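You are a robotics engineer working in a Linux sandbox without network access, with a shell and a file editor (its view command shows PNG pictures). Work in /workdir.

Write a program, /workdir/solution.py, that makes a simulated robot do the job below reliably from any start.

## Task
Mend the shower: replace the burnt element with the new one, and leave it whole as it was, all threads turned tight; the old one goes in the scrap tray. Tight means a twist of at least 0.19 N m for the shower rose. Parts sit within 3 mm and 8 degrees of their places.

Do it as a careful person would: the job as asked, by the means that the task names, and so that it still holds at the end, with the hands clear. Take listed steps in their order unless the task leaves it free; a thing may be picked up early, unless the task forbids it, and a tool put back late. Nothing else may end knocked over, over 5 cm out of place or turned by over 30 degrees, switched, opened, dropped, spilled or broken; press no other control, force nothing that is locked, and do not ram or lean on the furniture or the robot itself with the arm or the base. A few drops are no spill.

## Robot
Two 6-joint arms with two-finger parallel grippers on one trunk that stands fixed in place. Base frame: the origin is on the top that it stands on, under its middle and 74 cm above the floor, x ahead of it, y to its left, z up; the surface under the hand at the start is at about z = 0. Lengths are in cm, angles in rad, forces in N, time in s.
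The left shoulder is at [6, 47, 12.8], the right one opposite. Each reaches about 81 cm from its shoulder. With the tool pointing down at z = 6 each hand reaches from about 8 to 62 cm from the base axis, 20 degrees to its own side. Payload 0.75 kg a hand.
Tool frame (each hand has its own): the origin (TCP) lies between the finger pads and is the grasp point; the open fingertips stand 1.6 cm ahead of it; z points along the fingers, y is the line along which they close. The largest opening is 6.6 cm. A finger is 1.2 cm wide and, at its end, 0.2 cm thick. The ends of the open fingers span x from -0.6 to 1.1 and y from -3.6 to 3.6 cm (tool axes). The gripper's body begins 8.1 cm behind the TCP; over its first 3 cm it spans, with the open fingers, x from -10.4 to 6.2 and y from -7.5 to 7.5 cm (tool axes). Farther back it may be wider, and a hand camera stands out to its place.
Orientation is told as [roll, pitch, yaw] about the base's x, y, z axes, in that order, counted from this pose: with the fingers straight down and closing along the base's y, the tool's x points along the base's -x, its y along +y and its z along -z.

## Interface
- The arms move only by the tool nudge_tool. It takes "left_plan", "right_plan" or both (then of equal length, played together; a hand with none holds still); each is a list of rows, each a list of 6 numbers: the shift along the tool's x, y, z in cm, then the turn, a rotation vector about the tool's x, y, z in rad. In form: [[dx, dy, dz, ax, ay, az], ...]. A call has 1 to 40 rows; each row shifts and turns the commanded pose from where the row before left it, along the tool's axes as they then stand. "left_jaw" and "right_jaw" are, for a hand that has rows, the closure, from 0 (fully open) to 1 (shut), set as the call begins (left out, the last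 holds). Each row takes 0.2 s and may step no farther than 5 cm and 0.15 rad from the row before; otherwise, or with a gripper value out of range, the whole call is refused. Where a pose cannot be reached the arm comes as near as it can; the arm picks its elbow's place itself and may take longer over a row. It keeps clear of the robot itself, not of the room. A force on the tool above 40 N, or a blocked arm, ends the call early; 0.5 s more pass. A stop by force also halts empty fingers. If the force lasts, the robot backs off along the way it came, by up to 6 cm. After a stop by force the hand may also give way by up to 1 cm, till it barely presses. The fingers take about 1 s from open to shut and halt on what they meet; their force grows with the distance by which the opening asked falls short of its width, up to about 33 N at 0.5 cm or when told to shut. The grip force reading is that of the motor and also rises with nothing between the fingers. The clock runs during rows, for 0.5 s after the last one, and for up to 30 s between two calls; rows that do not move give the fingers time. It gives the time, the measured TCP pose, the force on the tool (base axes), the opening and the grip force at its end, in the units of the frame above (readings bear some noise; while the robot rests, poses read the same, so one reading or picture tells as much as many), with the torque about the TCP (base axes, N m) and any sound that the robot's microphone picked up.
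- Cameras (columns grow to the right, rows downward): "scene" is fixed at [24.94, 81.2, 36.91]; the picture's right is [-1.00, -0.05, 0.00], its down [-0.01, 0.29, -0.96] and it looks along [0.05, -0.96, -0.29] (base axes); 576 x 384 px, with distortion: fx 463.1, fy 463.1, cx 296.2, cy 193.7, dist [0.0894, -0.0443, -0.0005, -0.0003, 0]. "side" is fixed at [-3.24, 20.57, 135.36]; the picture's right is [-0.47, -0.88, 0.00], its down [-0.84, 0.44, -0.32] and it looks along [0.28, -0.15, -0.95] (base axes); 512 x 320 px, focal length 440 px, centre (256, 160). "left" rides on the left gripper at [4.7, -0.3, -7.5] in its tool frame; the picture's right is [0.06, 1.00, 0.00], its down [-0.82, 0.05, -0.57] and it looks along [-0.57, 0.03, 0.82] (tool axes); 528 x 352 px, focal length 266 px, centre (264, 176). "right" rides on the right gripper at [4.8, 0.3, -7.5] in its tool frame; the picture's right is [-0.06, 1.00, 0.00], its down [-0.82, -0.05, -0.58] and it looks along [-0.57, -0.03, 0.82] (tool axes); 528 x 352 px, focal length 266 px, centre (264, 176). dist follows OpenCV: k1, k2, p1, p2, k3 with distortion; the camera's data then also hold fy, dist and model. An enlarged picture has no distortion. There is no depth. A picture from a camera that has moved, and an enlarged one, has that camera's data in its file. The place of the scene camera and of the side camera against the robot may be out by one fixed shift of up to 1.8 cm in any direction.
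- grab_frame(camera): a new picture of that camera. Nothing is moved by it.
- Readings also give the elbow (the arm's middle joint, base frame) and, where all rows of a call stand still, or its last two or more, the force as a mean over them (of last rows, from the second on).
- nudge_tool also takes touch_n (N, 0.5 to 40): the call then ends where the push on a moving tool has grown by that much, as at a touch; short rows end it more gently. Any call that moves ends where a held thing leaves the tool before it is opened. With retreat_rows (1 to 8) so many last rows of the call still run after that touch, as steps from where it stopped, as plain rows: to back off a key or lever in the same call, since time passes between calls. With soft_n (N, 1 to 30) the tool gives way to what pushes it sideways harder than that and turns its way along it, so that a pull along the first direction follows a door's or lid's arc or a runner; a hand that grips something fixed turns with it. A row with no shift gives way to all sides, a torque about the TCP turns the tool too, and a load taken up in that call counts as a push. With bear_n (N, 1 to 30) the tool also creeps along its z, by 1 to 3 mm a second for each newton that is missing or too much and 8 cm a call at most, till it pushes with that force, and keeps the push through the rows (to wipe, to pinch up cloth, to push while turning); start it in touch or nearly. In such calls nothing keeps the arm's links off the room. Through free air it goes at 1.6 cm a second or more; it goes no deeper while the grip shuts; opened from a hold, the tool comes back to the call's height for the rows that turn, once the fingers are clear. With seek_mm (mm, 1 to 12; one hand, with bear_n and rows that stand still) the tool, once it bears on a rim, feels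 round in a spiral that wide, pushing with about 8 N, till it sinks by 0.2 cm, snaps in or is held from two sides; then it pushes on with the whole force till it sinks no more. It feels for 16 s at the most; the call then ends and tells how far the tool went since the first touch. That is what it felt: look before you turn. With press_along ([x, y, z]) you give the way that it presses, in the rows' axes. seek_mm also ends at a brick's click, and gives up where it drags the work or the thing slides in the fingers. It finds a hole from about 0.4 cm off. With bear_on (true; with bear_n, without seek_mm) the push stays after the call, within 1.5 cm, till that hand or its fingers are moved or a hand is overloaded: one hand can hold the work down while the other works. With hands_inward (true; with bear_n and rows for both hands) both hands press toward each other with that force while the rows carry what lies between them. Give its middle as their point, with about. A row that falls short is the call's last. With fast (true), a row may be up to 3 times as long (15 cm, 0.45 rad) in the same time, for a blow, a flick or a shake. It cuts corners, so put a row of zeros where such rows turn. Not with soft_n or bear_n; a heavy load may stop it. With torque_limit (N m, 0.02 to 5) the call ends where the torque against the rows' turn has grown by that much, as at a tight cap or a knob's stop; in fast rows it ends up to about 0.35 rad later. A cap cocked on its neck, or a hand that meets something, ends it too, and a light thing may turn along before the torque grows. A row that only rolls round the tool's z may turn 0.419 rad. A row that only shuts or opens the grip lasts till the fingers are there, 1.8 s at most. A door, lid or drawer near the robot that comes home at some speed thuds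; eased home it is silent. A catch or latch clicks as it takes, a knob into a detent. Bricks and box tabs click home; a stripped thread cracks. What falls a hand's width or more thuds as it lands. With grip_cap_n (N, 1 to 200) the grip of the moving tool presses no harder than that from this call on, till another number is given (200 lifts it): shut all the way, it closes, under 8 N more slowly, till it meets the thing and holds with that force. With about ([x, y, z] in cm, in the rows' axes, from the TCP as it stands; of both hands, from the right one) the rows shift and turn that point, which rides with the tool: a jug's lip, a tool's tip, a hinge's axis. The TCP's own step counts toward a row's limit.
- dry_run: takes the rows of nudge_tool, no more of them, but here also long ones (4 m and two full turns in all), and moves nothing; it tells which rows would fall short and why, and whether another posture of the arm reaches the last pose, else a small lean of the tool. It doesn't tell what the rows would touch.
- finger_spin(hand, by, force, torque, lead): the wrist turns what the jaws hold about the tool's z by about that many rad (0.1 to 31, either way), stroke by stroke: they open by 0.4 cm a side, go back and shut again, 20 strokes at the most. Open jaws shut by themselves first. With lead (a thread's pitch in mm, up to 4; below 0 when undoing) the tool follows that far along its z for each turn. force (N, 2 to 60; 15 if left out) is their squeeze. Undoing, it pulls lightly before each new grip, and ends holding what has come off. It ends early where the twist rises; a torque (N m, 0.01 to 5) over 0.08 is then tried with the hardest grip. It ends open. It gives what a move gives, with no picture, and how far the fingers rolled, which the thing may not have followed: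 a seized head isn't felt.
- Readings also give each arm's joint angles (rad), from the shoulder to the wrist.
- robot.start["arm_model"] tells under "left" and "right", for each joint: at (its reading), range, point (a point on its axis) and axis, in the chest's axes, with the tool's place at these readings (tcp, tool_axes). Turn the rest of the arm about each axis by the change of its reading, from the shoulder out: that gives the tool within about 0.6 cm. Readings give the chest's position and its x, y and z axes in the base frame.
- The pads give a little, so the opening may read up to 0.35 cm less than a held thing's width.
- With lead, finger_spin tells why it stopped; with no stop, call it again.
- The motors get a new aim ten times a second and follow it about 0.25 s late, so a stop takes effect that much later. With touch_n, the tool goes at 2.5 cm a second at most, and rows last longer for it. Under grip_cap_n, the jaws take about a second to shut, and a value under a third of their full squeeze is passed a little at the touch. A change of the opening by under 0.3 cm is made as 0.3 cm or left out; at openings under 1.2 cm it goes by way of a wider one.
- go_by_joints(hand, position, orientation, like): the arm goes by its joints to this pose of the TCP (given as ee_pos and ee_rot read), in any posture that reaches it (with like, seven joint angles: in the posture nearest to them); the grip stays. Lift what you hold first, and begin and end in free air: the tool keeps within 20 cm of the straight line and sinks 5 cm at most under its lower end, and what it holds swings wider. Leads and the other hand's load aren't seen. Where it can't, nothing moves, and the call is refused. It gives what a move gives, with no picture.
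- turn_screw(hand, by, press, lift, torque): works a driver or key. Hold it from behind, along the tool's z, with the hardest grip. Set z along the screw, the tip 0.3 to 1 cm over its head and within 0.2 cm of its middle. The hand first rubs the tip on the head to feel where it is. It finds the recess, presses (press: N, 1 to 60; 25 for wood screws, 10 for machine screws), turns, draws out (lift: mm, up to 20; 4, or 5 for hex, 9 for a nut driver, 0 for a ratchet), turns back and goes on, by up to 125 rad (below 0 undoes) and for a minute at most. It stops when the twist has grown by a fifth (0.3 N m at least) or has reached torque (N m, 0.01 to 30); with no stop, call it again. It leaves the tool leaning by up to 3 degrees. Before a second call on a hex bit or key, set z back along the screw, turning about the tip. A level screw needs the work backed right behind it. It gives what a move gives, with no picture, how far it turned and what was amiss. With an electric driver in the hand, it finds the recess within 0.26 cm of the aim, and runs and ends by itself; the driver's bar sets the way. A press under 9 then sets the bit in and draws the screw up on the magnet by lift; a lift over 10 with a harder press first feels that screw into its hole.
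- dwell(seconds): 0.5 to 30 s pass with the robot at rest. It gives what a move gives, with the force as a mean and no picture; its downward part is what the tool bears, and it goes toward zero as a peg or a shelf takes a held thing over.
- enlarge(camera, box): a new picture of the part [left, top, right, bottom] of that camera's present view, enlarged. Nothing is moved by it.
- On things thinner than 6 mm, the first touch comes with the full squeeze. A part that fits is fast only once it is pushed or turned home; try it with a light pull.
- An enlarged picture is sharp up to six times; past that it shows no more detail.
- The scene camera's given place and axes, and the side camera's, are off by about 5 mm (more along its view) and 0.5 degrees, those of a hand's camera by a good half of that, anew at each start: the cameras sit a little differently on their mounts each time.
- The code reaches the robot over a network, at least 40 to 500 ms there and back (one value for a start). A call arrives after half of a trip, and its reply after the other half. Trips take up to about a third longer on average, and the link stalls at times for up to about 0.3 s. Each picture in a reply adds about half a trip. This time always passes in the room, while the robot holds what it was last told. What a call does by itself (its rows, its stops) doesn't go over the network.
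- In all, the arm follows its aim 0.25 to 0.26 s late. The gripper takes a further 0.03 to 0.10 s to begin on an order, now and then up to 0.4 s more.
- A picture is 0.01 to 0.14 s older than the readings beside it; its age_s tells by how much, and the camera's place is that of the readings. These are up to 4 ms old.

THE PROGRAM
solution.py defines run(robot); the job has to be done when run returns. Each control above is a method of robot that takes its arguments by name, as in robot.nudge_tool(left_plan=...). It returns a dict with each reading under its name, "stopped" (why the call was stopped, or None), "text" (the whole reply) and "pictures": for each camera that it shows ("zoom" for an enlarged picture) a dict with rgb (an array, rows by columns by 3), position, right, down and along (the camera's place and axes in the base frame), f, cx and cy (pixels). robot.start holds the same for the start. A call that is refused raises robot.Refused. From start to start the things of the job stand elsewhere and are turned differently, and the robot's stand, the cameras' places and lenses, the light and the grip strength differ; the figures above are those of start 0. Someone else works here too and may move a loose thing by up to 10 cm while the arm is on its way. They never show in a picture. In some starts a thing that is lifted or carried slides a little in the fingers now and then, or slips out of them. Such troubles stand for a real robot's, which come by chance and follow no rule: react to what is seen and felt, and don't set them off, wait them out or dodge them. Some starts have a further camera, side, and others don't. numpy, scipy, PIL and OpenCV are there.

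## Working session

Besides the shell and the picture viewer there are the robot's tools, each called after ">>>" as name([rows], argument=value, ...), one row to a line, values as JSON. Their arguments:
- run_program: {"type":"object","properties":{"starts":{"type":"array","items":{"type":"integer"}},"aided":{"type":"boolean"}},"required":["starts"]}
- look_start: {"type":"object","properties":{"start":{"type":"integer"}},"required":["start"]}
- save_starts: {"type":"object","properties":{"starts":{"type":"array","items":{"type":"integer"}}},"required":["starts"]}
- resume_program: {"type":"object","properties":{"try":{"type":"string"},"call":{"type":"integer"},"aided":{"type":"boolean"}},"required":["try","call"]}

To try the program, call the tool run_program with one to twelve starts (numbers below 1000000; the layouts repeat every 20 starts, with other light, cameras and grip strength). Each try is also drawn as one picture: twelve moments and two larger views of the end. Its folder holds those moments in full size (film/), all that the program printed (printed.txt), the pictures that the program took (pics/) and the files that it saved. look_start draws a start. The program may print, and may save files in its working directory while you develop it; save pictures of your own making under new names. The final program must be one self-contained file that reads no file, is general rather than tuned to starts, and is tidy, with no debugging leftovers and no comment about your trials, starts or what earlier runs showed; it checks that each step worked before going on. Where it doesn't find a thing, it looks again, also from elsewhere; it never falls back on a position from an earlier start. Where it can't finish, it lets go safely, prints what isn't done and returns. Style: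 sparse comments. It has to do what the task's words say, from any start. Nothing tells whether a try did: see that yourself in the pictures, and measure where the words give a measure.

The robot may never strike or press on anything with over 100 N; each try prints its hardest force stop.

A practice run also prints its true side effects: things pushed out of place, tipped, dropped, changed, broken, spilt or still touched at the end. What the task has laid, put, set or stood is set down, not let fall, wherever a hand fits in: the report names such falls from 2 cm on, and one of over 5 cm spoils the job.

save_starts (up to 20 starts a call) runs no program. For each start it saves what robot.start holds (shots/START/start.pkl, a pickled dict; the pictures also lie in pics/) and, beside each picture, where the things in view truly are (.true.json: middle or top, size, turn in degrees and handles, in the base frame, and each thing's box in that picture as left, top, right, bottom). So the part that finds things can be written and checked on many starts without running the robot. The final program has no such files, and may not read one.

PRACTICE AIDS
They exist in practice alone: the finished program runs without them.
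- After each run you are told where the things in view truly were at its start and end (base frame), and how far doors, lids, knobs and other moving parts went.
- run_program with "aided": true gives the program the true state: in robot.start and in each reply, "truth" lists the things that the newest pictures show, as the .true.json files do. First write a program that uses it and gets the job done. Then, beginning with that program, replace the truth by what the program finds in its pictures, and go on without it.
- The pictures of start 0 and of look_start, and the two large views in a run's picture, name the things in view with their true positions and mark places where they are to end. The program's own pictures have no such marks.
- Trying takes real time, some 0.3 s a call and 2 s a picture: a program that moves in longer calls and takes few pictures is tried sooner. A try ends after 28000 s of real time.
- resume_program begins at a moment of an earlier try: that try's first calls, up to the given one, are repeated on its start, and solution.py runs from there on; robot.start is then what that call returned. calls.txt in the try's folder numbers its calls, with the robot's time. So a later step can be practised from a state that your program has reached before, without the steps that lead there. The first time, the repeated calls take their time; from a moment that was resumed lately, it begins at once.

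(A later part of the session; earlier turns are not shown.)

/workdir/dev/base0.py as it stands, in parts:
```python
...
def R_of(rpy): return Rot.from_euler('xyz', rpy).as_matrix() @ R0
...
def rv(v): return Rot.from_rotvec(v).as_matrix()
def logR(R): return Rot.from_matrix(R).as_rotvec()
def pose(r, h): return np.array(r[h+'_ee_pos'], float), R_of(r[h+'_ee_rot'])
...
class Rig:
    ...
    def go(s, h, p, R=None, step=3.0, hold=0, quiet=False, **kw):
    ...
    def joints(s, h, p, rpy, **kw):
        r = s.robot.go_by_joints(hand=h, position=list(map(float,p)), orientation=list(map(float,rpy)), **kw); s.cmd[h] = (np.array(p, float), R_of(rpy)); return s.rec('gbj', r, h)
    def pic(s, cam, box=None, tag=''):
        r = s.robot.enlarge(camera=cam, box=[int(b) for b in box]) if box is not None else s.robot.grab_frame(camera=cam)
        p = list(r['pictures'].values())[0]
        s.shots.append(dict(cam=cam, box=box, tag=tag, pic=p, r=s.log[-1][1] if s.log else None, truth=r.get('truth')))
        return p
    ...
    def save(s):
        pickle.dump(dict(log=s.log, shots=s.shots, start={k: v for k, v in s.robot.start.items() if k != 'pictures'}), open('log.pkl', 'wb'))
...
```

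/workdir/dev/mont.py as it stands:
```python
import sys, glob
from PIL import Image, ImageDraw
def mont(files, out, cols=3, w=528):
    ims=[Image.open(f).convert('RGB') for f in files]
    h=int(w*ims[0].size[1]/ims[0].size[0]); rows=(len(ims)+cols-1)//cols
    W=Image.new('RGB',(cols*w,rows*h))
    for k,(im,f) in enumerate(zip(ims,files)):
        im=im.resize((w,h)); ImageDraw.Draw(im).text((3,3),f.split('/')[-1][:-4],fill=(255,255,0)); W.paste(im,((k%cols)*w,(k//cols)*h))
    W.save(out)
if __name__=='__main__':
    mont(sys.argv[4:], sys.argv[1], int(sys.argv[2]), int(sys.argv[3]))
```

View /workdir/pics/m.png

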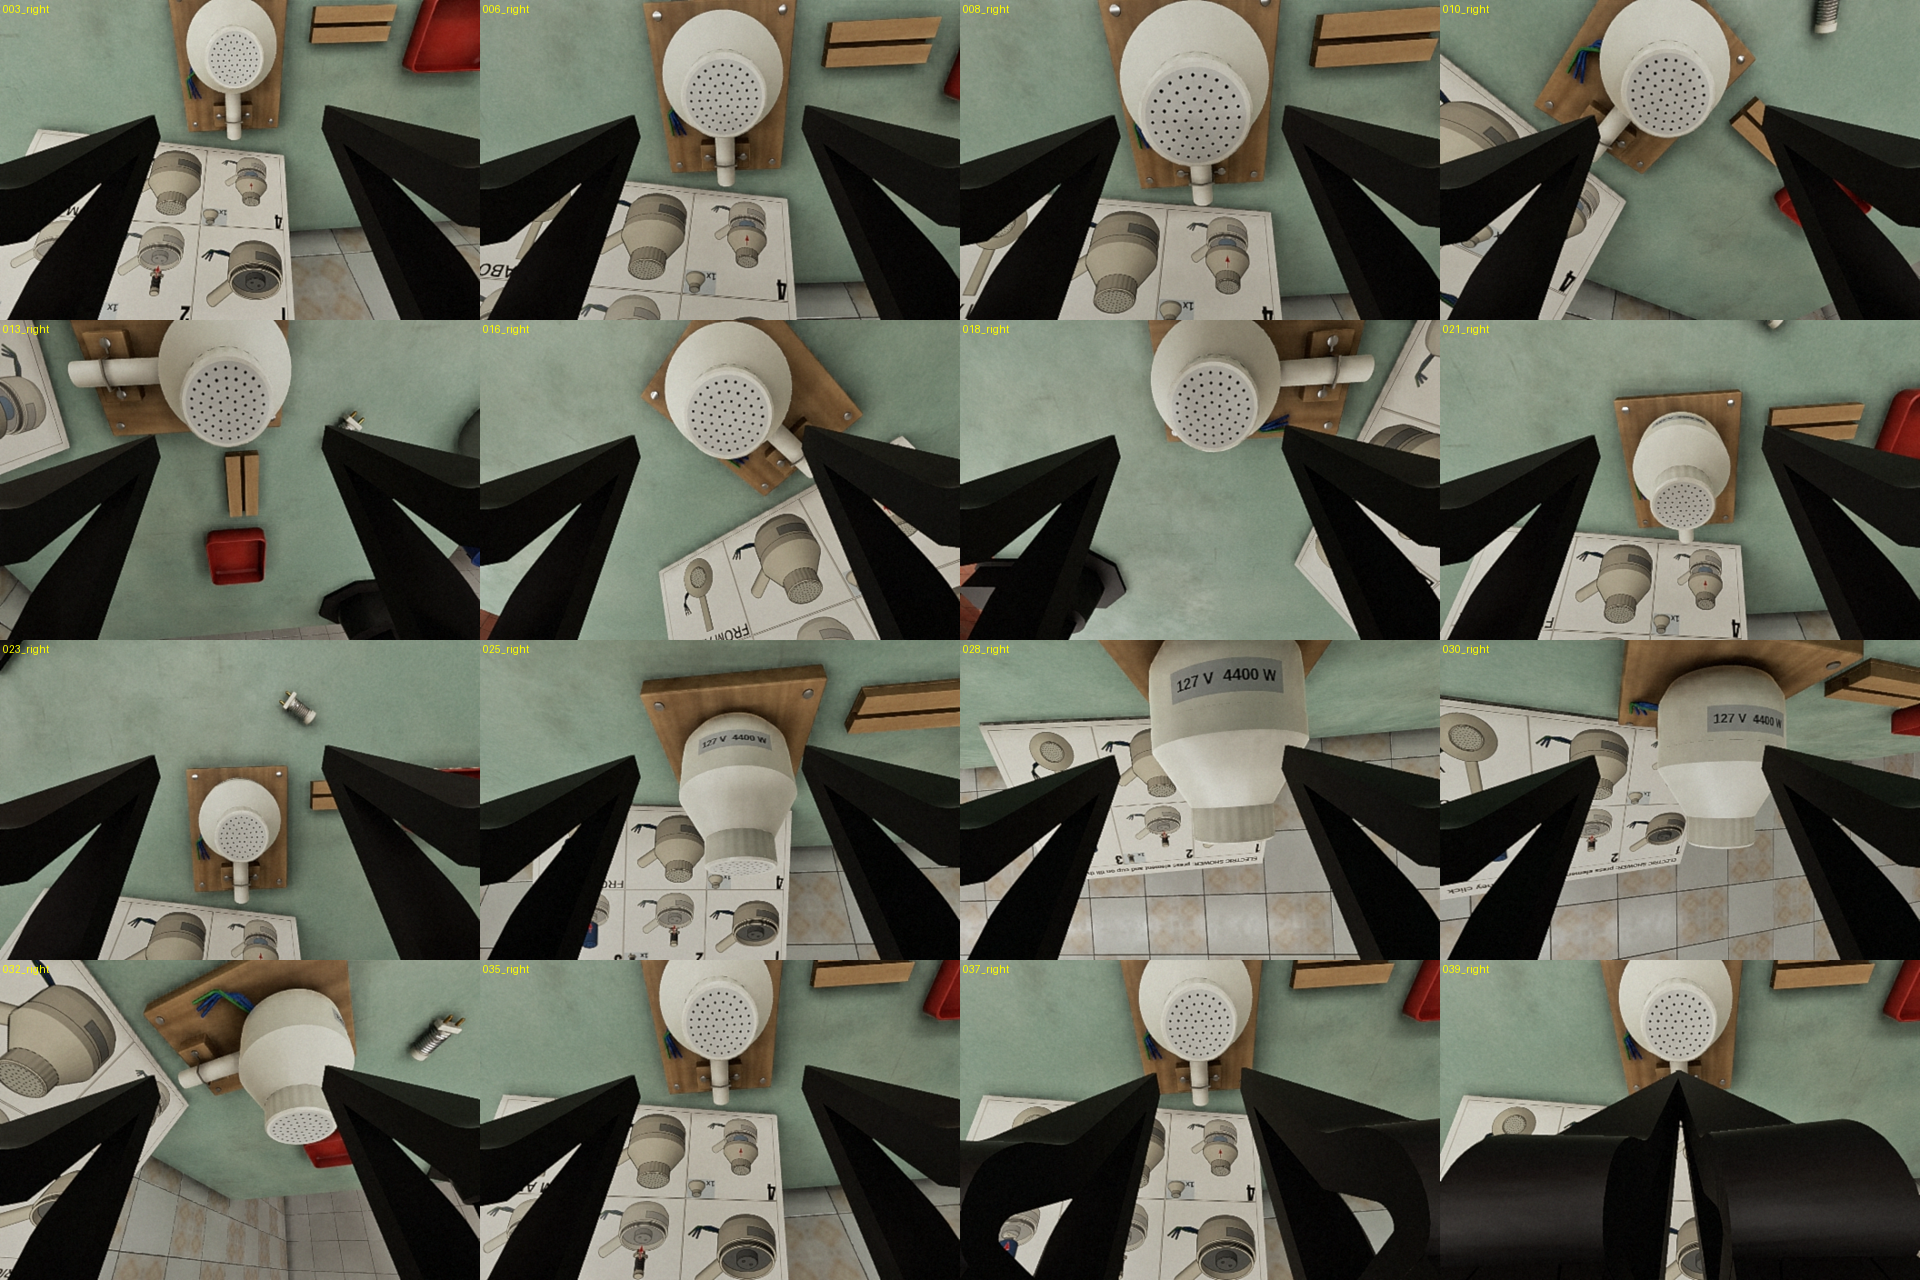

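```bash
cd /workdir; cat dev/base0.py > solution.py; cat >> solution.py <<'EOF'
def run(robot):
    g = Rig(robot)
    rng = np.random.default_rng(0)
    try:
        g.go('left', [28, 30, 30], quiet=True)
        S = np.array([36.5, -10, 0])
        for c, rpy in [(S+[0,0,21],(0,0,0)), (S+[-12,-12,8],(0,0,0.5)), (S+[-10,0,18],(0,-0.9,0))]:
            g.joints('right', c, rpy)
            for k in range(40):
                sc = [1.5, 0.5, 0.2][k % 3]
                p0, Ra = g.cmd['right']
                p = p0 + rng.normal(size=3)*sc*0.6 + (c-p0)*0.3
                R = rv(rng.normal(size=3)*sc*0.025 + 0.3*logR(R_of(rpy) @ Ra.T)) @ Ra
                g.go('right', p, R, quiet=True, hold=k % 2)
                if k < 24 and c[2] > 20: g.pic('right', box=[160,10,370,170])
            g.go('right', g.cmd['right'][0]+[-3,0,6], quiet=True)
    finally:
        g.save()
EOF
```

```text
(no output)
```

>>> run_program(starts=[0], aided=true)

```text
start 0: the program ran to its end; ended at 135 s after 151 calls; force stops 0; side effects: none; picture: runs/005_start0/film.png
truly, at the start (base frame, cm): new element middle [22.0, -1.0, 1.0], turned 143.0 degrees; shower rose middle [36.5, -10.0, 11.1], turned -90.0 degrees; shower scrap top [36.5, 23.0, 0.4], turned -90.0 degrees; slotted block middle [35.0, 7.0, 0.8], turned -90.0 degrees; scrap tray middle [36.5, 23.0, 1.5], turned -90.0 degrees; shower leaflet middle [62.1, -23.1, 13.3], turned -100.0 degrees
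truly, at the end (base frame, cm): new element middle [22.0, -1.0, 1.0], turned 143.0 degrees; shower rose middle [36.5, -10.0, 11.1], turned -90.0 degrees; shower scrap top [36.5, 23.0, 0.4], turned -90.0 degrees; scrap tray middle [36.5, 23.0, 1.5], turned -90.0 degrees; slotted block middle [35.0, 7.0, 0.8], turned -90.0 degrees; shower leaflet middle [62.1, -23.1, 13.3], turned -100.0 degrees
gbj t=3.5 [36.38, -10.31, 20.4] [-0.014, 0.016, 0.002] F [-11.7, -15.2, -7.2] T [-0.28, 0.25, 0.04] w 6.59 0.1   []
gbj t=52.2 [24.35, -22.07, 7.17] [-0.012, 0.028, 0.497] F [7.1, 11.4, -0.9] T [-0.31, 0.17, -0.01] w 6.59 0.0   []
gbj t=94.5 [26.41, -10.36, 17.36] [-0.03, -0.885, 0.024] F [0.4, -13.2, -1.9] T [0.23, 0.22, 0.23] w 6.59 0.0   []
```

```bash
cd /workdir; cat > dev/kin.py <<'EOF'
import numpy as np
from scipy.spatial.transform import Rotation as Rot
def rv(v): return Rot.from_rotvec(v).as_matrix()
def logR(R): return Rot.from_matrix(R).as_rotvec()
J6=[0,1,3,4,5,6]
class Kin:
    def __init__(s, m, chest):
        s.at=np.array(m['at'])[J6]; s.pt=np.array(m['point'])[J6]+chest; s.ax=np.array(m['axis'])[J6]
        s.ax/=np.linalg.norm(s.ax,axis=1)[:,None]
        s.tcp=np.array(m['tcp'])+chest; u,_,v=np.linalg.svd(np.array(m['tool_axes']).T); s.R=u@v; s.rng=np.array(m['range'])[J6]
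    def fk(s,q,jac=False):
        R=np.eye(3); t=np.zeros(3); A=[];P=[]
        for i in range(6):
            A.append(R@s.ax[i]); P.append(R@s.pt[i]+t)
            Ri=rv(s.ax[i]*(q[i]-s.at[i])); t=R@(s.pt[i]-Ri@s.pt[i])+t; R=R@Ri
        p=R@s.tcp+t
        if not jac: return p,R@s.R
        A=np.array(A);P=np.array(P)
        return p,R@s.R,np.vstack([np.cross(A,p-P).T,A.T])
    def ik(s,p,R,q):
        q=np.array(q,float)
        for _ in range(50):
            pp,RR,J=s.fk(q,True); e=np.r_[p-pp,logR(R@RR.T)]
            W=np.diag([1,1,1,20,20,20.]); dq=np.linalg.solve((W@J).T@(W@J)+1e-3*np.eye(6),(W@J).T@(W@e)); q+=dq*min(1,0.3/max(abs(dq).max(),1e-9))
            if abs(dq).max()<1e-6: break
        return q
EOF
cat > dev/an1.py <<'EOF'
import sys,pickle,glob; sys.path.insert(0,'/workdir/dev')
from base0 import *; from kin import *
d=sorted(glob.glob('/workdir/runs/*'))[-1]
L=pickle.load(open(d+'/log.pkl','rb')); st=L['start']
K=Kin(st['arm_model']['right'],np.array(st['chest position']))
qp=None
for i,(tag,r,cmd) in enumerate(L['log'][1:]):
    q=np.array(r['right_joint angles'])[J6]; p,R=pose(r,'right'); pf,Rf,J=K.fk(q,True)
    qc=K.ik(*cmd['right'],q); J=J.copy(); J[:3]/=100
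    tau=J.T@np.r_[r['right_contact_force'],r['right_ft_torque']]
    if i<34 or 42<i<56 or 84<i<96: print(tag[:3], np.round((qc-q)*1000).astype(int), np.round((q-qp)*1000).astype(int) if qp is not None else '', np.round(tau,2), np.round(p-pf,2))
    qp=q
EOF
python3 dev/an1.py
```

```text
gbj [  3  -2 -19  -2  -2   4]  [-0.28  2.35  5.75 -0.12  4.17 -0.04] [0.03 0.02 0.05]
go  [  3 -16 -10  -3  -2  -4] [  2   3  -9 -12  -4  -5] [-0.35  2.52  4.99 -0.02  3.33  0.04] [ 0.03 -0.05  0.01]
go  [ 4 -9 -6 -4 -4  1] [  3  23 -40 -12  20   0] [-1.04  2.61  6.13 -0.28  4.03 -0.01] [0.04 0.01 0.03]
go  [  4 -24  12  -1 -11   6] [ 4  0 12  0 -7  5] [-0.17 -2.36 -3.84 -0.03 -1.98 -0.08] [ 0.02 -0.01  0.02]
go  [  2 -32   4   1  -8  -2] [  0   0  26  18 -68  -3] [-0.41 -1.72 -4.73 -0.26 -3.19  0.06] [-0.03  0.01  0.05]
go  [  0 -19 -12   1   9  -2] [  0   0   0 -11   8   0] [-0.21  0.81  2.04  0.03  1.19  0.03] [-0.02 -0.02  0.04]
go  [ -1 -27  -1  -1   0   0] [ 0  0  0  9 16  0] [0.65 0.68 0.74 0.17 0.05 0.05] [ 0.02 -0.02  0.05]
go  [  0 -45   6   2 -10 -10] [  5 -61  95   0 -78 -37] [-0.03 -1.11 -5.77 -0.12 -4.25  0.03] [ 0.08 -0.    0.09]
go  [ -1  -6 -10   3   0  -4] [-11  15 -69  14  62 -21] [ 0.15  1.42  4.23 -0.07  3.01  0.04] [-0.03 -0.01 -0.05]
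go  [ -1  -3 -17  -5   9   2] [  0  20 -27   0  21  11] [ 0.75  2.57  6.25  0.33  4.1  -0.03] [ 0.   -0.04  0.01]
go  [  2 -36 -12  -2   7   7] [ 30 -25  80 -25 -63  66] [-0.22 -1.57 -5.83 -0.05 -4.07 -0.02] [ 0.02 -0.03  0.06]
go  [ -1 -23 -19   1   8   2] [ -9  -2 -23   2  46   0] [ 0.09  3.14  3.8  -0.08  1.38 -0.02] [ 0.01  0.01 -0.06]
go  [ -2  -4 -15  -1   3  -1] [ -3  14 -49   0  38  -4] [-0.09  2.09  6.04  0.13  4.11  0.04] [ 0.02 -0.01 -0.02]
go  [ -3   1 -31  -4  16  -9] [  -5   39 -103  -44   88  -43] [-0.33  2.86  6.12  0.13  4.05  0.03] [ 0.05 -0.06  0.02]
go  [  2  -5 -13  -1   3   7] [  3  24 -28   7   8  21] [-0.22  2.57  6.09 -0.07  4.26 -0.02] [ 0.02 -0.02 -0.04]
go  [  0 -29   2   7  -7   4] [  0   0  37   9 -29   1] [-0.14 -2.28 -4.86 -0.29 -3.15  0.03] [ 0.02 -0.02  0.05]
go  [  2   1 -30   1  11  -4] [ 19  32 -45   7  24  -5] [-0.18  2.93  6.34  0.06  4.38  0.  ] [0.02 0.02 0.07]
go  [ -2 -16 -16   1   6  -3] [ -7  -2  36   4 -16  -7] [ 0.31 -1.77 -4.41 -0.02 -3.01  0.05] [ 0.02 -0.05 -0.01]
go  [ -3 -38   0   2  -7   3] [-5  0 16  1 -5  0] [ 0.62 -2.08 -5.64  0.08 -3.97 -0.04] [ 0.   -0.02  0.03]
go  [  3 -41  -1   5   0   2] [ 25 -61 122   7 -77  39] [-0.2  -1.25 -5.66 -0.29 -4.17 -0.05] [ 0.01 -0.02  0.  ]
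go  [ -3 -34 -17   4   7   0] [-21  -2 -10  20   9 -28] [0.49 3.64 3.05 0.12 0.44 0.08] [ 0.02 -0.05  0.02]
go  [  0 -19 -19  -2   7   6] [ -9   0 -23   1  12   3] [ 0.56  2.82  4.14  0.11  1.92 -0.01] [0.01 0.02 0.04]
go  [  4 -40  -1  -3   0   7] [ 38  -2  37 -52 -21  33] [-0.03 -1.46 -5.89 -0.06 -4.2  -0.06] [0.01 0.02 0.  ]
go  [ -3 -19  -8   1   4  -5] [-17   2 -34  35   9 -15] [0.07 2.94 5.14 0.   2.78 0.07] [ 0.03 -0.07  0.02]
go  [ -4 -22  -3   2   0   0] [-4  0 -5  7  3 -2] [0.28 2.67 4.92 0.05 2.73 0.05] [ 0.02 -0.03 -0.01]
go  [ -5 -41  -8  -2   0  -7] [ -7  -3  95 -19 -87 -33] [ 0.49 -1.09 -6.13  0.19 -4.55  0.03] [-0.01  0.01  0.08]
go  [ -3 -28 -26  -3  11   3] [-5 -4 -6  7 14 22] [ 0.43  3.18  3.32  0.08  0.9  -0.07] [ 0.04 -0.03 -0.01]
go  [ -1 -14 -23   0  10   4] [ -7   0 -36   0  32   2] [-0.18  3.1   4.96 -0.03  2.44 -0.02] [ 0.01  0.03 -0.02]
go  [  1 -24 -11   1   3   2] [ -2   2 -67   8  71  61] [ 0.4   3.17  4.59  0.1   2.14 -0.02] [-0.04  0.02  0.03]
go  [ -5  -9 -11   6   1  -3] [ -7  21 -61   9  30 -24] [0.39 1.95 4.85 0.07 3.49 0.07] [-0.01  0.01  0.07]
go  [ -2 -24   2  -2  -4  -2] [ -3  -2  30   4 -35  -9] [ 0.15 -2.06 -4.06 -0.02 -2.38  0.07] [ 0.03 -0.03  0.  ]
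go  [ -3 -39  -3  -4   4  -2] [ -2 -26  57 -14 -23 -30] [ 0.41 -1.48 -6.    0.22 -4.4  -0.  ] [ 0.   -0.01 -0.02]
go  [  3 -28 -15  -6  -1   3] [ 12   0  -1 -14  -2  28] [-0.52  3.08  3.79 -0.08  1.91 -0.03] [ 0.   -0.04  0.06]
go  [ -2 -28  -6  -2  -7  -2] [-3  0 -2  7 -8 -1] [0.44 1.56 1.74 0.12 0.96 0.06] [ 0.05 -0.02  0.05]
go  [ -8   3 -20   5  10  -5] [-54   5 -49  36  79 -84] [ 0.43  0.92  4.46  0.08  2.08 -0.03] [ 0.02  0.   -0.01]
go  [  4  -1 -15  -6  -3   4] [ 28  18 -11  -8   0  42] [-0.55  1.02  4.46 -0.29  2.68 -0.03] [-0.02 -0.02  0.03]
go  [ -5 -21   4   3  -7  -7] [  9   0   7 -16 -23  15] [-0.34 -1.   -3.67 -0.08 -1.52 -0.  ] [ 0.01 -0.    0.01]
go  [ -3   2 -11  -3   3  -1] [ 86  12   0 -45 -47 121] [-0.63 -0.19  2.04 -0.16  1.77  0.06] [ 0.02 -0.06 -0.03]
go  [ -7 -13   4  -3  -6  -2] [-2  0  7 -9 -9  7] [ 0.35 -1.14 -3.14  0.23 -1.09  0.01] [ 0.01 -0.06 -0.04]
go  [ -5 -17   0   1  -1  -4] [-21   0   7   0  -3 -25] [ 0.23 -0.   -1.53 -0.01 -0.97 -0.02] [-0.01 -0.04 -0.02]
go  [ -5 -27   2  10  -6  -6] [-54 -18  74  57 -77 -76] [ 0.21 -0.1  -3.92  0.09 -2.18 -0.02] [ 0.04 -0.02  0.01]
go  [  5 -23   2  -6  -1   8] [ -2  -3  17  -5 -24  12] [-0.34 -0.31 -3.66 -0.06 -1.81  0.01] [-0.02 -0.04 -0.03]
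go  [  6 -21 -15  -2   6   1] [ 5  0 -3 -7 28  2] [-0.2   2.33  2.8  -0.03  0.3   0.06] [0.02 0.04 0.03]
go  [  7 -22   0  -7  -2  11] [ 51 -24  10 -36 -23  29] [-0.36 -0.14 -4.37 -0.15 -2.49  0.03] [ 0.03 -0.04  0.04]
go  [ -1   2 -15   2   5  -2] [  0   8 -47 -23  77  16] [-0.08  0.88  4.42  0.16  2.06  0.04] [0.02 0.02 0.  ]
go  [ -5 -12  -7   8   3 -10] [-11   2  -2  10   3  -9] [ 0.41  0.36  0.71  0.11  0.15 -0.04] [0.05 0.   0.05]
go  [ -1 -28  -2  -2   0   1] [-48 -23   0  -3  12 -36] [ 0.04  1.29 -0.66  0.16 -1.47  0.07] [ 0.   -0.02 -0.01]
go  [  0   2 -21  -8   9   1] [  6  75 -72 -23  35  47] [-1.95  0.16  3.6   1.24  2.04  0.01] [ 0.02 -0.02  0.06]
go  [  1 -32   7  -9  -1   1] [ 7  2 -2 -1  8 -9] [ 1.42  0.75 -2.97 -0.98 -2.74 -0.  ] [ 0.03 -0.05  0.02]
go  [ -2 -30  -4  -3  -5 -10] [  0 -18  26   0  -3  -9] [ 1.86  1.09 -3.71 -0.88 -2.74  0.1 ] [ 0.03 -0.01 -0.04]
go  [  0 -30 -11 -10   2   5] [ 48   0   0 -35  57  49] [-0.25  2.96  2.1   1.25 -0.77  0.04] [ 0.02 -0.02 -0.01]
go  [ -7 -34  -8  -3 -11  -2] [-22  -1  -1  19 -20 -19] [ 1.15  2.13  0.5   0.5  -0.71 -0.02] [ 0.06 -0.02  0.06]
go  [ -7 -32  -2   4  -5  -9] [ -9  -7   1  10 -21  -9] [ 2.65  1.07 -3.48 -0.94 -2.69  0.01] [ 0.03 -0.01 -0.02]
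go  [ -2  -2 -11   0  -2  -4] [-51  55 -59  16 -32 -19] [-1.9  -0.11  3.74  0.97  2.9  -0.03] [-0.   -0.01 -0.04]
go  [  2 -37   7   0  -2  -5] [  2  -5   5  28  -2 -35] [ 2.11  1.1  -3.71 -1.01 -3.25  0.  ] [ 0.03 -0.02 -0.03]
go  [  5 -29   2 -11  -1   4] [  4 -28  28   0 -12  -7] [ 2.02  0.48 -3.81 -0.98 -2.52  0.02] [ 0.03 -0.01  0.01]
go  [  2  -4  10 -10  -4  12] [  3   9  18 -54  18 107] [ 0.07 -2.28 -2.06 -0.81 -0.35  0.03] [0.03 0.   0.03]
go  [  1 -27  -3   2   1  -7] [  5   0   1  17   7 -20] [ 0.74  1.31 -0.95 -0.27 -1.74 -0.04] [-0.01  0.   -0.06]
```

```bash
cd /workdir; d=$(ls -d runs/* | tail -1); python3 dev/mont.py pics/m.png 2 528 $(ls $d/pics/*zoom.png | head -2)
```

```text
(no output)
```

View /workdir/pics/m.png

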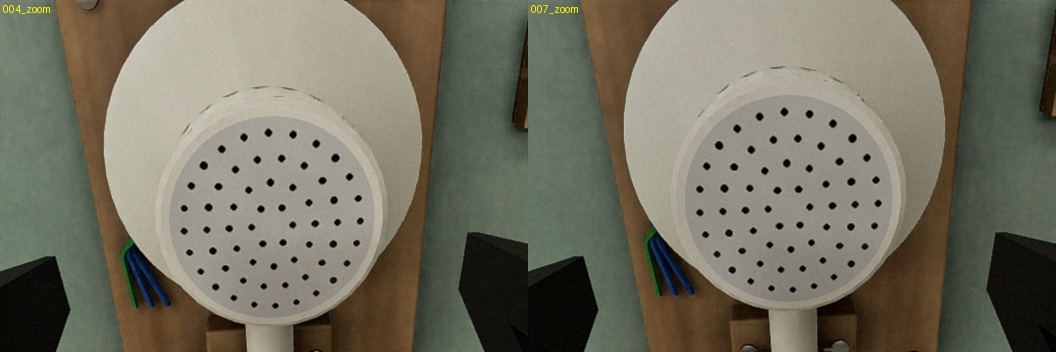

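```bash
cd /workdir; cat > dev/an2.py <<'EOF'
import sys,pickle,glob; sys.path.insert(0,'/workdir/dev')
from base0 import *; from kin import *
from scipy.optimize import least_squares
from scipy.spatial import cKDTree
from scipy import ndimage as ndi
L=pickle.load(open('/workdir/runs/005_start0/log.pkl','rb')); st=L['start']
def dots(p):
    g=p['rgb'].astype(np.float32).mean(2); bg=cv2.morphologyEx(g,cv2.MORPH_CLOSE,cv2.getStructuringElement(cv2.MORPH_ELLIPSE,(15,15)))
    d=(bg-g)/np.maximum(bg,1); m=(d>0.45)&(bg>100); lab,n=ndi.label(m); out=[]
    for i,sl in enumerate(ndi.find_objects(lab)):
        a=(lab[sl]==i+1); 
        if 8<a.sum()<120 and a.sum()>0.55*a.size and max(a.shape)<2*min(a.shape):
            s2=tuple(slice(max(s.start-2,0),s.stop+2) for s in sl); w=np.clip(d[s2]-0.15,0,1); cy,cx=ndi.center_of_mass(w); out.append((cx+s2[1].start,cy+s2[0].start))
    out=np.array(out); t=cKDTree(out); dd,_=t.query(out,4); return out[dd[:,3]<45]
def cam(p): return np.array(p['position']),np.array([p['right'],p['down'],p['along']]).T
def back(p,uv,z):
    c,R=cam(p); d=np.c_[(uv[:,0]-p['cx'])/p['f'],(uv[:,1]-p['cy'])/p['f'],np.ones(len(uv))]@R.T; return c+d*((z-c[2])/d[:,2:])
if __name__=='__main__':
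    p=L['shots'][0]['pic']; uv=dots(p); P=back(p,uv,14.7)[:,:2]; c=P.mean(0); print(len(uv),c)
    r=np.linalg.norm(P-c,axis=1); a=np.degrees(np.arctan2(*(P-c).T[::-1])); o=np.argsort(r)
    for s in (o[:6],o[6:18],o[18:36],o[36:]): print(r[s].mean().round(3),r[s].std().round(3),np.sort(a[s]).round(0))
EOF
python3 dev/an2.py
```

```text
60 [ 37.213 -10.203]
0.497 0.007 [-151.  -90.  -29.   31.   92.  150.]
1.035 0.011 [-151. -120.  -89.  -59.  -29.    0.   30.   61.   91.  121.  151.  180.]
1.584 0.019 [-171. -151. -130. -110.  -89.  -69.  -49.  -29.  -10.   10.   30.   50.   71.   91.  111.  131.  151.  170.]
2.131 0.025 [-166. -151. -135. -120. -105.  -89.  -74.  -59.  -44.  -29.  -15.   -0.   15.   30.   45.   60.   76.   91.  106.  121.  136.  150.  165.  180.]
```

```bash
cd /workdir; cat > dev/an3.py <<'EOF'
from an2 import *
K=Kin(st['arm_model']['right'],np.array(st['chest position']))
M=np.array([[r*np.cos(a),r*np.sin(a),0] for k,r in enumerate([0.5,1.04,1.58,2.12]) for a in np.radians(30+np.arange(6*(k+1))*60/(k+1))])
def proj(p,X): 
    c,R=cam(p); Y=(X-c)@R; return np.c_[p['cx']+p['f']*Y[:,0]/Y[:,2],p['cy']+p['f']*Y[:,1]/Y[:,2]]
qp=None
for i,s in enumerate(L['shots']):
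    p=s['pic']; uv=dots(p); P=back(p,uv,14.7); x=np.r_[P.mean(0),0,0,0]
    if len(uv)!=60: continue
    for it in range(4):
        idx=cKDTree(proj(p,M@rv(x[3:]).T+x[:3])).query(uv)[1]
        f=lambda x:(proj(p,M[idx]@rv(x[3:]).T+x[:3])-uv).ravel()
        res=least_squares(f,x,loss='soft_l1'); x=res.x
    r=s['r']; q=K.ik(*pose(r,'right'),np.array(r['right_joint angles'])[J6]); qc=K.ik(*L['log'][i+2][2]['right'],q)
    print(np.round(x[:3],2),np.round(np.degrees(x[3:]),2),'rms %.2f'%res.fun.std(), np.round((q-qp)*1000).astype(int) if qp is not None else '',np.round((qc-q)*1000).astype(int)); qp=q
EOF
cd dev; python3 an3.py
```

```text
[ 37.25 -10.2   14.6 ] [-2.91 -3.43 -0.19] rms 0.18  [  5 -16 -12  -5  -1  -3]
[ 37.26 -10.21  14.61] [-2.89 -3.44 -0.24] rms 0.18 [  4  24 -42 -13  20   0] [ 4 -9 -5 -4 -3  2]
[ 37.21 -10.19  14.62] [-2.91 -3.48 -0.19] rms 0.18 [ 4 -1 14 -1 -7  7] [  4 -23  12   0 -10   5]
[ 37.15 -10.19  14.63] [-2.87 -3.42 -0.11] rms 0.19 [  1   0  25  18 -67  -2] [  1 -31   5   2  -8  -3]
[ 37.15 -10.18  14.63] [-2.91 -3.42 -0.1 ] rms 0.19 [-1 -1  2 -9  7 -2] [  1 -17 -13   0  10  -2]
[ 37.17 -10.17  14.65] [-2.86 -3.43 -0.11] rms 0.19 [ 0  0 -1  7 16  1] [ -1 -25  -2   0   1  -1]
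[ 37.18 -10.21  14.6 ] [-2.87 -3.41  0.02] rms 0.18 [  4 -60  92   2 -78 -39] [  2 -45   7   1 -10  -9]
[ 37.27 -10.25  14.6 ] [-2.9  -3.32 -0.2 ] rms 0.17 [ -9  16 -66  12  63 -21] [ -2  -6 -11   4  -1  -3]
[ 37.25 -10.24  14.58] [-2.95 -3.41 -0.24] rms 0.18 [ -1  19 -27   0  21  11] [  0  -2 -18  -4   9   3]
[ 37.21 -10.17  14.72] [-2.79 -3.45  0.01] rms 0.18 [ 29 -25  78 -24 -62  67] [  3 -36 -11  -2   6   7]
[ 37.29 -10.21  14.69] [-2.85 -3.49 -0.11] rms 0.17 [ -8   0 -22   2  45  -1] [ -1 -25 -18   1   7   3]
[ 37.32 -10.22  14.64] [-2.87 -3.43 -0.24] rms 0.16 [ -3  12 -47  -1  37  -4] [ -2  -4 -17  -1   4  -1]
[ 37.37 -10.24  14.6 ] [-2.82 -3.42 -0.46] rms 0.17 [  -6   39 -105  -43   90  -45] [ -1   1 -30  -4  15  -6]
[ 37.32 -10.22  14.62] [-2.84 -3.42 -0.48] rms 0.17 [  4  25 -28   8   7  23] [  3  -6 -13  -2   2   8]
[ 37.26 -10.19  14.64] [-2.83 -3.47 -0.31] rms 0.18 [  0  -2  37   8 -30   3] [  0 -28   2   7  -7   3]
[ 37.25 -10.18  14.73] [-2.77 -3.53 -0.38] rms 0.17 [ 19  34 -49   8  26  -7] [  3   1 -27  -1  10  -3]
[ 37.2  -10.13  14.7 ] [-2.83 -3.56 -0.18] rms 0.19 [-12  -5  59   4 -25  -6] [ -3 -36  -3   2  -5   2]
```

```bash
cd /workdir; cat dev/base0.py dev/kin.py > solution.py; cat >> solution.py <<'EOF'
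def run(robot):
    g = Rig(robot); st = robot.start
    K = Kin(st['arm_model']['right'], np.array(st['chest position']))
    g.go('left', [28, 35, 30], quiet=True)
    r = g.joints('right', [30, -28, 18], [0, 0, 0])
    def qm(r): return K.ik(*pose(r, 'right'), np.array(r['right_joint angles'])[J6])
    qc0 = K.ik(*g.cmd['right'], qm(r))
    for j, a in enumerate([0.004, 0.01, 0.008, 0.005, 0.006, 0.005]):
        out = []
        for k in [1,2,3,4,3,2,1,0,-1,-2,-3,-4,-3,-2,-1,0,1,2,3,4,0]:
            qc = qc0.copy(); qc[j] += a*k
            r = g.go('right', *K.fk(qc), quiet=True)
            out.append((qm(r)-qc0)*1000)
        out = np.array(out)
        print(j, 'step', a*1000, np.round(out[:, j]).astype(int).tolist(), 'others', np.round(np.ptp(out, axis=0), 1))
EOF
```

```text
(no output)
```

>>> run_program(starts=[0,21,42])

```text
start 0: the program ran to its end; ended at 114 s after 128 calls; force stops 0; side effects: none; picture: runs/006_start0/film.png
truly, at the start (base frame, cm): new element middle [22.0, -1.0, 1.0], turned 143.0 degrees; shower rose middle [36.5, -10.0, 11.1], turned -90.0 degrees; shower scrap top [36.5, 23.0, 0.4], turned -90.0 degrees; slotted block middle [35.0, 7.0, 0.8], turned -90.0 degrees; scrap tray middle [36.5, 23.0, 1.5], turned -90.0 degrees; shower leaflet middle [62.1, -23.1, 13.3], turned -100.0 degrees
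truly, at the end (base frame, cm): new element middle [22.0, -1.0, 1.0], turned 143.0 degrees; shower rose middle [36.5, -10.0, 11.1], turned -90.0 degrees; shower scrap top [36.5, 23.0, 0.4], turned -90.0 degrees; scrap tray middle [36.5, 23.0, 1.5], turned -90.0 degrees; shower leaflet middle [62.1, -23.1, 13.3], turned -100.0 degrees; slotted block middle [35.0, 7.0, 0.8], turned -90.0 degrees
gbj t=4.2 [29.99, -27.84, 17.27] [-0.018, 0.019, -0.004] F [10.4, 9.5, 3.5] T [-0.16, 0.29, -0.05] w 6.59 0.1   []
0 step 4.0 [3, 3, 6, 9, 9, 8, 7, 5, -2, -5, -9, -13, -12, -12, -9, -4, -2, 2, 5, 8, 7] others [22.   5.   4.   6.2  5.   9. ]
1 step 10.0 [20, 21, 31, 37, 38, 38, 38, 31, 18, 7, -2, -12, -13, -13, -9, -1, 6, 17, 29, 42, 30] others [ 6.  55.3  3.6  6.7  3.9  7. ]
2 step 8.0 [7, 14, 20, 30, 31, 24, 24, 13, 3, -5, -15, -26, -27, -24, -9, -3, 5, 13, 22, 33, 13] others [ 5.1  4.6 59.4  4.2  6.1  7.2]
3 step 5.0 [0, 7, 7, 15, 16, 13, 6, 0, 0, -7, -13, -15, -15, -13, -13, 1, 1, 2, 15, 16, 3] others [ 3.9  4.2  5.  30.7  5.1  8.6]
4 step 6.0 [-1, 9, 13, 21, 22, 14, 14, 11, 5, -6, -15, -19, -19, -19, -15, -5, 2, 4, 10, 16, 5] others [ 2.2  2.9  3.3  5.6 40.7  3.8]
5 step 5.0 [4, 7, 12, 19, 23, 17, 6, 6, -1, -3, -5, -15, -15, -15, -2, -4, 0, 5, 16, 16, 14] others [ 5.1  2.   2.8  5.3  6.9 37.7]

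start 21: the program ran to its end; ended at 120 s after 128 calls; force stops 0; side effects: none; picture: runs/006_start21/film.png
truly, at the start (base frame, cm): new element middle [33.7, 2.2, 1.0], turned -113.0 degrees; shower rose middle [26.5, -10.0, 11.1], turned -90.0 degrees; shower scrap top [26.5, 23.0, 0.4], turned -90.0 degrees; slotted block middle [25.0, 7.0, 0.8], turned -90.0 degrees; scrap tray middle [26.5, 23.0, 1.5], turned -90.0 degrees; shower leaflet middle [53.6, -1.3, 13.3], turned -81.0 degrees
truly, at the end (base frame, cm): new element middle [33.7, 2.2, 1.0], turned -113.0 degrees; shower rose middle [26.5, -10.0, 11.1], turned -90.0 degrees; shower scrap top [26.5, 23.0, 0.4], turned -90.0 degrees; scrap tray middle [26.5, 23.0, 1.5], turned -90.0 degrees; shower leaflet middle [53.6, -1.3, 13.3], turned -81.0 degrees; slotted block middle [25.0, 7.0, 0.8], turned -90.0 degrees
gbj t=4.3 [30.01, -27.79, 17.2] [-0.021, 0.024, -0.003] F [11.9, 11.1, 3.5] T [-0.16, 0.35, 0.01] w 6.61 0.1   []
0 step 4.0 [4, 4, 8, 10, 10, 10, 9, 5, 5, 0, -6, -14, -14, -10, -6, -2, 5, 8, 14, 18, 8] others [31.7  8.8  5.2  4.5  5.2 11.5]
1 step 10.0 [20, 22, 29, 39, 42, 42, 41, 33, 23, 16, 6, -8, -9, -9, -6, -1, 8, 20, 31, 33, 32] others [ 4.7 51.3  4.1  4.5  3.9  7.7]
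2 step 8.0 [6, 15, 24, 31, 32, 25, 23, 13, 2, -5, -15, -22, -23, -15, -7, -3, 5, 17, 25, 36, 18] others [ 3.9  7.4 58.1  4.   7.5  7.6]
3 step 5.0 [1, 7, 7, 18, 17, 11, 11, 4, -4, -4, -9, -16, -17, -13, -4, -4, 5, 4, 12, 12, 0] others [ 3.8  4.7  8.2 34.8  4.1  7.5]
4 step 6.0 [-4, 7, 17, 17, 17, 15, 14, 4, -5, -4, -10, -23, -23, -19, -15, -13, -9, 7, 7, 12, 7] others [ 3.2  3.4  2.9  3.2 40.1  5.1]
5 step 5.0 [1, 10, 13, 15, 16, 15, 12, 9, 4, -1, -5, -16, -18, -11, -11, -1, 4, 6, 8, 11, 4] others [ 4.1  1.8  2.6  4.3  5.3 33.4]

start 42: the program ran to its end; ended at 100 s after 128 calls; force stops 0; side effects: none; picture: runs/006_start42/film.png
truly, at the start (base frame, cm): new element middle [21.1, -10.2, 1.0], turned 51.0 degrees; shower rose middle [36.5, -15.0, 11.1], turned -90.0 degrees; shower scrap top [36.5, 18.0, 0.4], turned -90.0 degrees; scrap tray middle [36.5, 18.0, 1.5], turned -90.0 degrees; shower leaflet middle [65.7, -21.7, 13.3], turned -88.0 degrees; slotted block middle [35.0, 2.0, 0.8], turned -90.0 degrees
truly, at the end (base frame, cm): new element middle [21.1, -10.2, 1.0], turned 51.0 degrees; shower rose middle [36.5, -15.0, 11.1], turned -90.0 degrees; shower scrap top [36.5, 18.0, 0.4], turned -90.0 degrees; slotted block middle [35.0, 2.0, 0.8], turned -90.0 degrees; scrap tray middle [36.5, 18.0, 1.5], turned -90.0 degrees; shower leaflet middle [65.7, -21.7, 13.3], turned -88.0 degrees
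gbj t=3.0 [30.16, -28.02, 17.47] [-0.016, 0.016, 0.0] F [10.4, 6.0, 5.3] T [-0.27, 0.18, 0.08] w 6.6 0.0   []
0 step 4.0 [1, 5, 8, 14, 15, 12, 10, 4, -1, -4, -8, -13, -14, -11, -8, -3, 3, 6, 9, 11, 2] others [28.5  3.8  5.5  4.   5.1  6.5]
1 step 10.0 [18, 20, 27, 41, 43, 43, 38, 28, 21, 13, -1, -12, -13, -12, -8, -3, 7, 22, 26, 38, 33] others [ 4.  55.6  4.2  4.9  6.2  8.4]
2 step 8.0 [5, 16, 23, 32, 33, 32, 20, 18, 11, 0, -11, -15, -15, -16, -10, -1, 7, 16, 22, 27, 18] others [ 3.7  6.8 48.8  5.4  4.2 11. ]
3 step 5.0 [0, 10, 10, 19, 15, 14, 5, 5, -5, -8, -11, -20, -15, -15, -10, -5, 1, 6, 9, 17, 6] others [ 3.9  3.8  8.7 39.4  4.6 10.5]
4 step 6.0 [-1, 11, 12, 19, 19, 15, 10, 7, -5, -10, -16, -24, -24, -17, -15, -7, -3, 3, 9, 16, 5] others [ 2.4  2.   2.7  6.3 43.7  6.3]
5 step 5.0 [2, 3, 10, 15, 17, 17, 8, 1, 1, -4, -9, -15, -15, -9, -8, -1, 5, 5, 11, 17, 0] others [ 1.2  1.4  3.8  4.3  1.8 32.5]
```

```bash
cd /workdir; cat dev/base0.py dev/kin.py > solution.py; cat >> solution.py <<'EOF'
def run(robot):
    g = Rig(robot); st = robot.start
    K = Kin(st['arm_model']['right'], np.array(st['chest position']))
    g.go('left', [28, 35, 30], quiet=True)
    r = g.joints('right', [32, -22, 18], [0, 0, 0])
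    def qm(r): return K.ik(*pose(r, 'right'), np.array(r['right_joint angles'])[J6])
    qc0 = K.ik(*g.cmd['right'], qm(r))
    def test(name, rows, n=8, **kw):
        out=[]; P=[]; t0=g.r['time']
        for k in range(n):
            r = robot.nudge_tool(right_plan=rows(k), **kw); g.r=r; out.append((qm(r)-qc0)*1000); P.append(r['right_ee_pos'])
        print(name, 'dt %.2f'%((r['time']-t0)/n), 'std q', np.round(np.std(out,axis=0),1), 'mean', np.round(np.mean(out,axis=0),1)); print('   ', np.round((np.array(P)-[32,-22,18]).T*10,1).tolist())
    test('zero', lambda k: [[0]*6])
    test('tiny', lambda k: [[0.002*(-1)**k,0,0,0,0,0]])
    test('0.02', lambda k: [[0.02*(-1)**k,0,0,0,0,0]])
    test('0.1', lambda k: [[0.1*(-1)**k,0,0,0,0,0]])
    test('0.1 x6', lambda k: [[0.1*(-1)**j,0,0,0,0,0] for j in range(6)])
    test('updown', lambda k: [[0,0,-2,0,0,0]]+[[0,0,.4,0,0,0]]*5)
    test('updown hold', lambda k: [[0,0,-2,0,0,0]]+[[0,0,.4,0,0,0]]*5+[[0]*6]*3)
    test('updown slow', lambda k: [[0,0,-2,0,0,0]]+[[0,0,.1,0,0,0]]*20)
    test('updown touch', lambda k: [[0,0,-2,0,0,0]]+[[0,0,.4,0,0,0]]*5, touch_n=10)
    test('steps y', lambda k: [[0,0.1,0,0,0,0]], n=14)
    test('steps y', lambda k: [[0,-0.1,0,0,0,0]], n=14)
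EOF
```

```text
(no output)
```

>>> run_program(starts=[0], aided=true)

```text
start 0: the program ran to its end; ended at 159 s after 102 calls; force stops 0; side effects: none; picture: runs/007_start0/film.png
truly, at the start (base frame, cm): new element middle [22.0, -1.0, 1.0], turned 143.0 degrees; shower rose middle [36.5, -10.0, 11.1], turned -90.0 degrees; shower scrap top [36.5, 23.0, 0.4], turned -90.0 degrees; slotted block middle [35.0, 7.0, 0.8], turned -90.0 degrees; scrap tray middle [36.5, 23.0, 1.5], turned -90.0 degrees; shower leaflet middle [62.1, -23.1, 13.3], turned -100.0 degrees
truly, at the end (base frame, cm): new element middle [22.0, -1.0, 1.0], turned 143.0 degrees; shower rose middle [36.5, -10.0, 11.1], turned -90.0 degrees; shower scrap top [36.5, 23.0, 0.4], turned -90.0 degrees; scrap tray middle [36.5, 23.0, 1.5], turned -90.0 degrees; shower leaflet middle [62.1, -23.1, 13.3], turned -100.0 degrees; slotted block middle [35.0, 7.0, 0.8], turned -90.0 degrees
 -0.8  2.6]
    [[-0.5, -0.9, -0.9, -1.0, -1.0, -1.0, -1.0, -1.0], [1.0, 0.7, 0.7, 0.6, 0.6, 0.5, 0.5, 0.5], [-11.5, -11.1, -11.1, -11.0, -11.0, -10.9, -10.8, -10.8]]
0.02 dt 0.86 std q [0.6 0.6 0.5 0.5 0.6 0.7] mean [ 3.8 23.6  6.6 -3.  -1.3  2.1]
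    [[-1.0, -1.0, -0.9, -0.6, -0.6, -0.6, -0.6, -0.6], [0.4, 0.4, 0.4, 0.3, 0.3, 0.3, 0.3, 0.3], [-10.7, -10.6, -10.6, -10.5, -10.4, -10.3, -10.3, -10.2]]
0.1 dt 0.88 std q [0.2 0.2 0.4 0.  0.4 0.2] mean [ 3.3 22.2  6.8 -2.7 -1.5  1.6]
    [[-0.6, -0.7, -0.7, -0.7, -0.7, -0.8, -0.8, -0.8], [0.3, 0.2, 0.2, 0.2, 0.1, 0.3, 0.3, 0.3], [-10.1, -10.1, -10.1, -10.0, -10.0, -10.1, -9.9, -9.7]]
0.1 x6 dt 1.86 std q [0.5 0.4 0.8 0.6 0.9 0.6] mean [ 2.4 20.4  4.7 -2.3  2.1  0.6]
    [[-0.9, -0.8, -0.8, -0.7, -0.7, -0.7, -0.6, -0.7], [0.0, -0.1, -0.1, -0.2, -0.3, -0.2, -0.1, -0.1], [-9.4, -9.1, -9.0, -8.7, -8.6, -8.4, -8.3, -8.3]]
updown dt 1.86 std q [1.4 0.6 2.9 0.6 2.  1.5] mean [ 0.5 17.8 -4.5 -2.4  8.9 -1.2]
    [[0.0, 0.7, 0.6, 0.7, 0.7, -0.1, -0.1, 0.3], [0.5, 0.0, -1.1, 0.2, 1.0, 0.0, -0.2, -0.7], [-5.9, -5.6, -5.5, -3.9, -3.4, -5.2, -5.7, -5.3]]
updown hold dt 2.48 std q [0.6 0.7 2.1 0.8 2.4 0.8] mean [ 0.2 15.7 -5.2 -2.3  7.7 -1.3]
    [[0.8, 0.4, 0.6, 0.9, 0.5, 1.1, 0.4, 0.3], [-0.1, -0.2, -0.1, 0.2, -0.2, 0.3, 0.4, 0.5], [-5.0, -4.5, -4.3, -4.6, -3.6, -2.8, -3.7, -4.5]]
updown slow dt 4.86 std q [0.5 0.8 1.9 0.5 1.9 0.5] mean [ 0.6 13.4 -5.3 -1.5  8.8 -1.2]
    [[-0.1, 0.3, 0.3, 0.1, 0.6, 0.1, 0.2, 0.4], [0.1, 0.1, 0.1, 0.3, 0.4, -0.2, -0.1, 0.1], [-4.9, -3.3, -3.5, -3.3, -2.4, -2.9, -3.2, -2.5]]
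updown touch dt 1.76 std q [ 0.3  0.6 51.4  0.7 56.3  0.2] mean [  0.6  12.2 -68.1  -1.8  80.2  -1.4]
    [[0.2, 0.5, 0.2, 0.4, 0.1, 0.6, 1.4, 0.6], [0.1, 0.2, 0.2, 0.2, -0.2, 0.4, 0.9, 0.4], [-0.1, 2.2, 3.5, 4.8, 14.2, 24.1, 34.0, 44.5]]
steps y dt 0.87 std q [ 8.3  4.2 10.9  0.5  2.6  8.4] mean [  12.7   14.1 -180.2   -2.   187.2   10.7]
    [[0.7, 0.3, 0.4, 0.3, 0.3, 0.3, 0.6, -0.7, -0.5, -1.1, -1.0, -0.9, -1.7, -1.2], [0.4, 1.0, 1.4, 2.4, 3.5, 3.7, 4.6, 6.0, 6.9, 8.3, 9.2, 9.3, 10.2, 11.7], [44.8, 45.1, 45.9, 46.8, 48.4, 48.7, 50.5, 50.9, 49.9, 49.9, 50.3, 50.4, 50.5, 50.4]]
steps y dt 0.87 std q [ 7.9  1.3 10.3  0.6  4.1  7.2] mean [  16.5   23.9 -190.4   -2.1  190.    15.3]
    [[-1.3, -1.3, -1.2, -0.8, 0.1, 0.9, 0.8, 0.6, 0.3, 1.3, 1.3, 1.5, 2.0, 2.3], [11.8, 11.9, 11.9, 11.5, 10.3, 9.6, 9.5, 8.3, 7.5, 6.1, 5.2, 4.9, 4.1, 3.4], [50.7, 50.7, 50.7, 50.7, 50.7, 50.7, 50.5, 48.8, 46.6, 46.0, 44.6, 44.5, 44.3, 45.0]]
```

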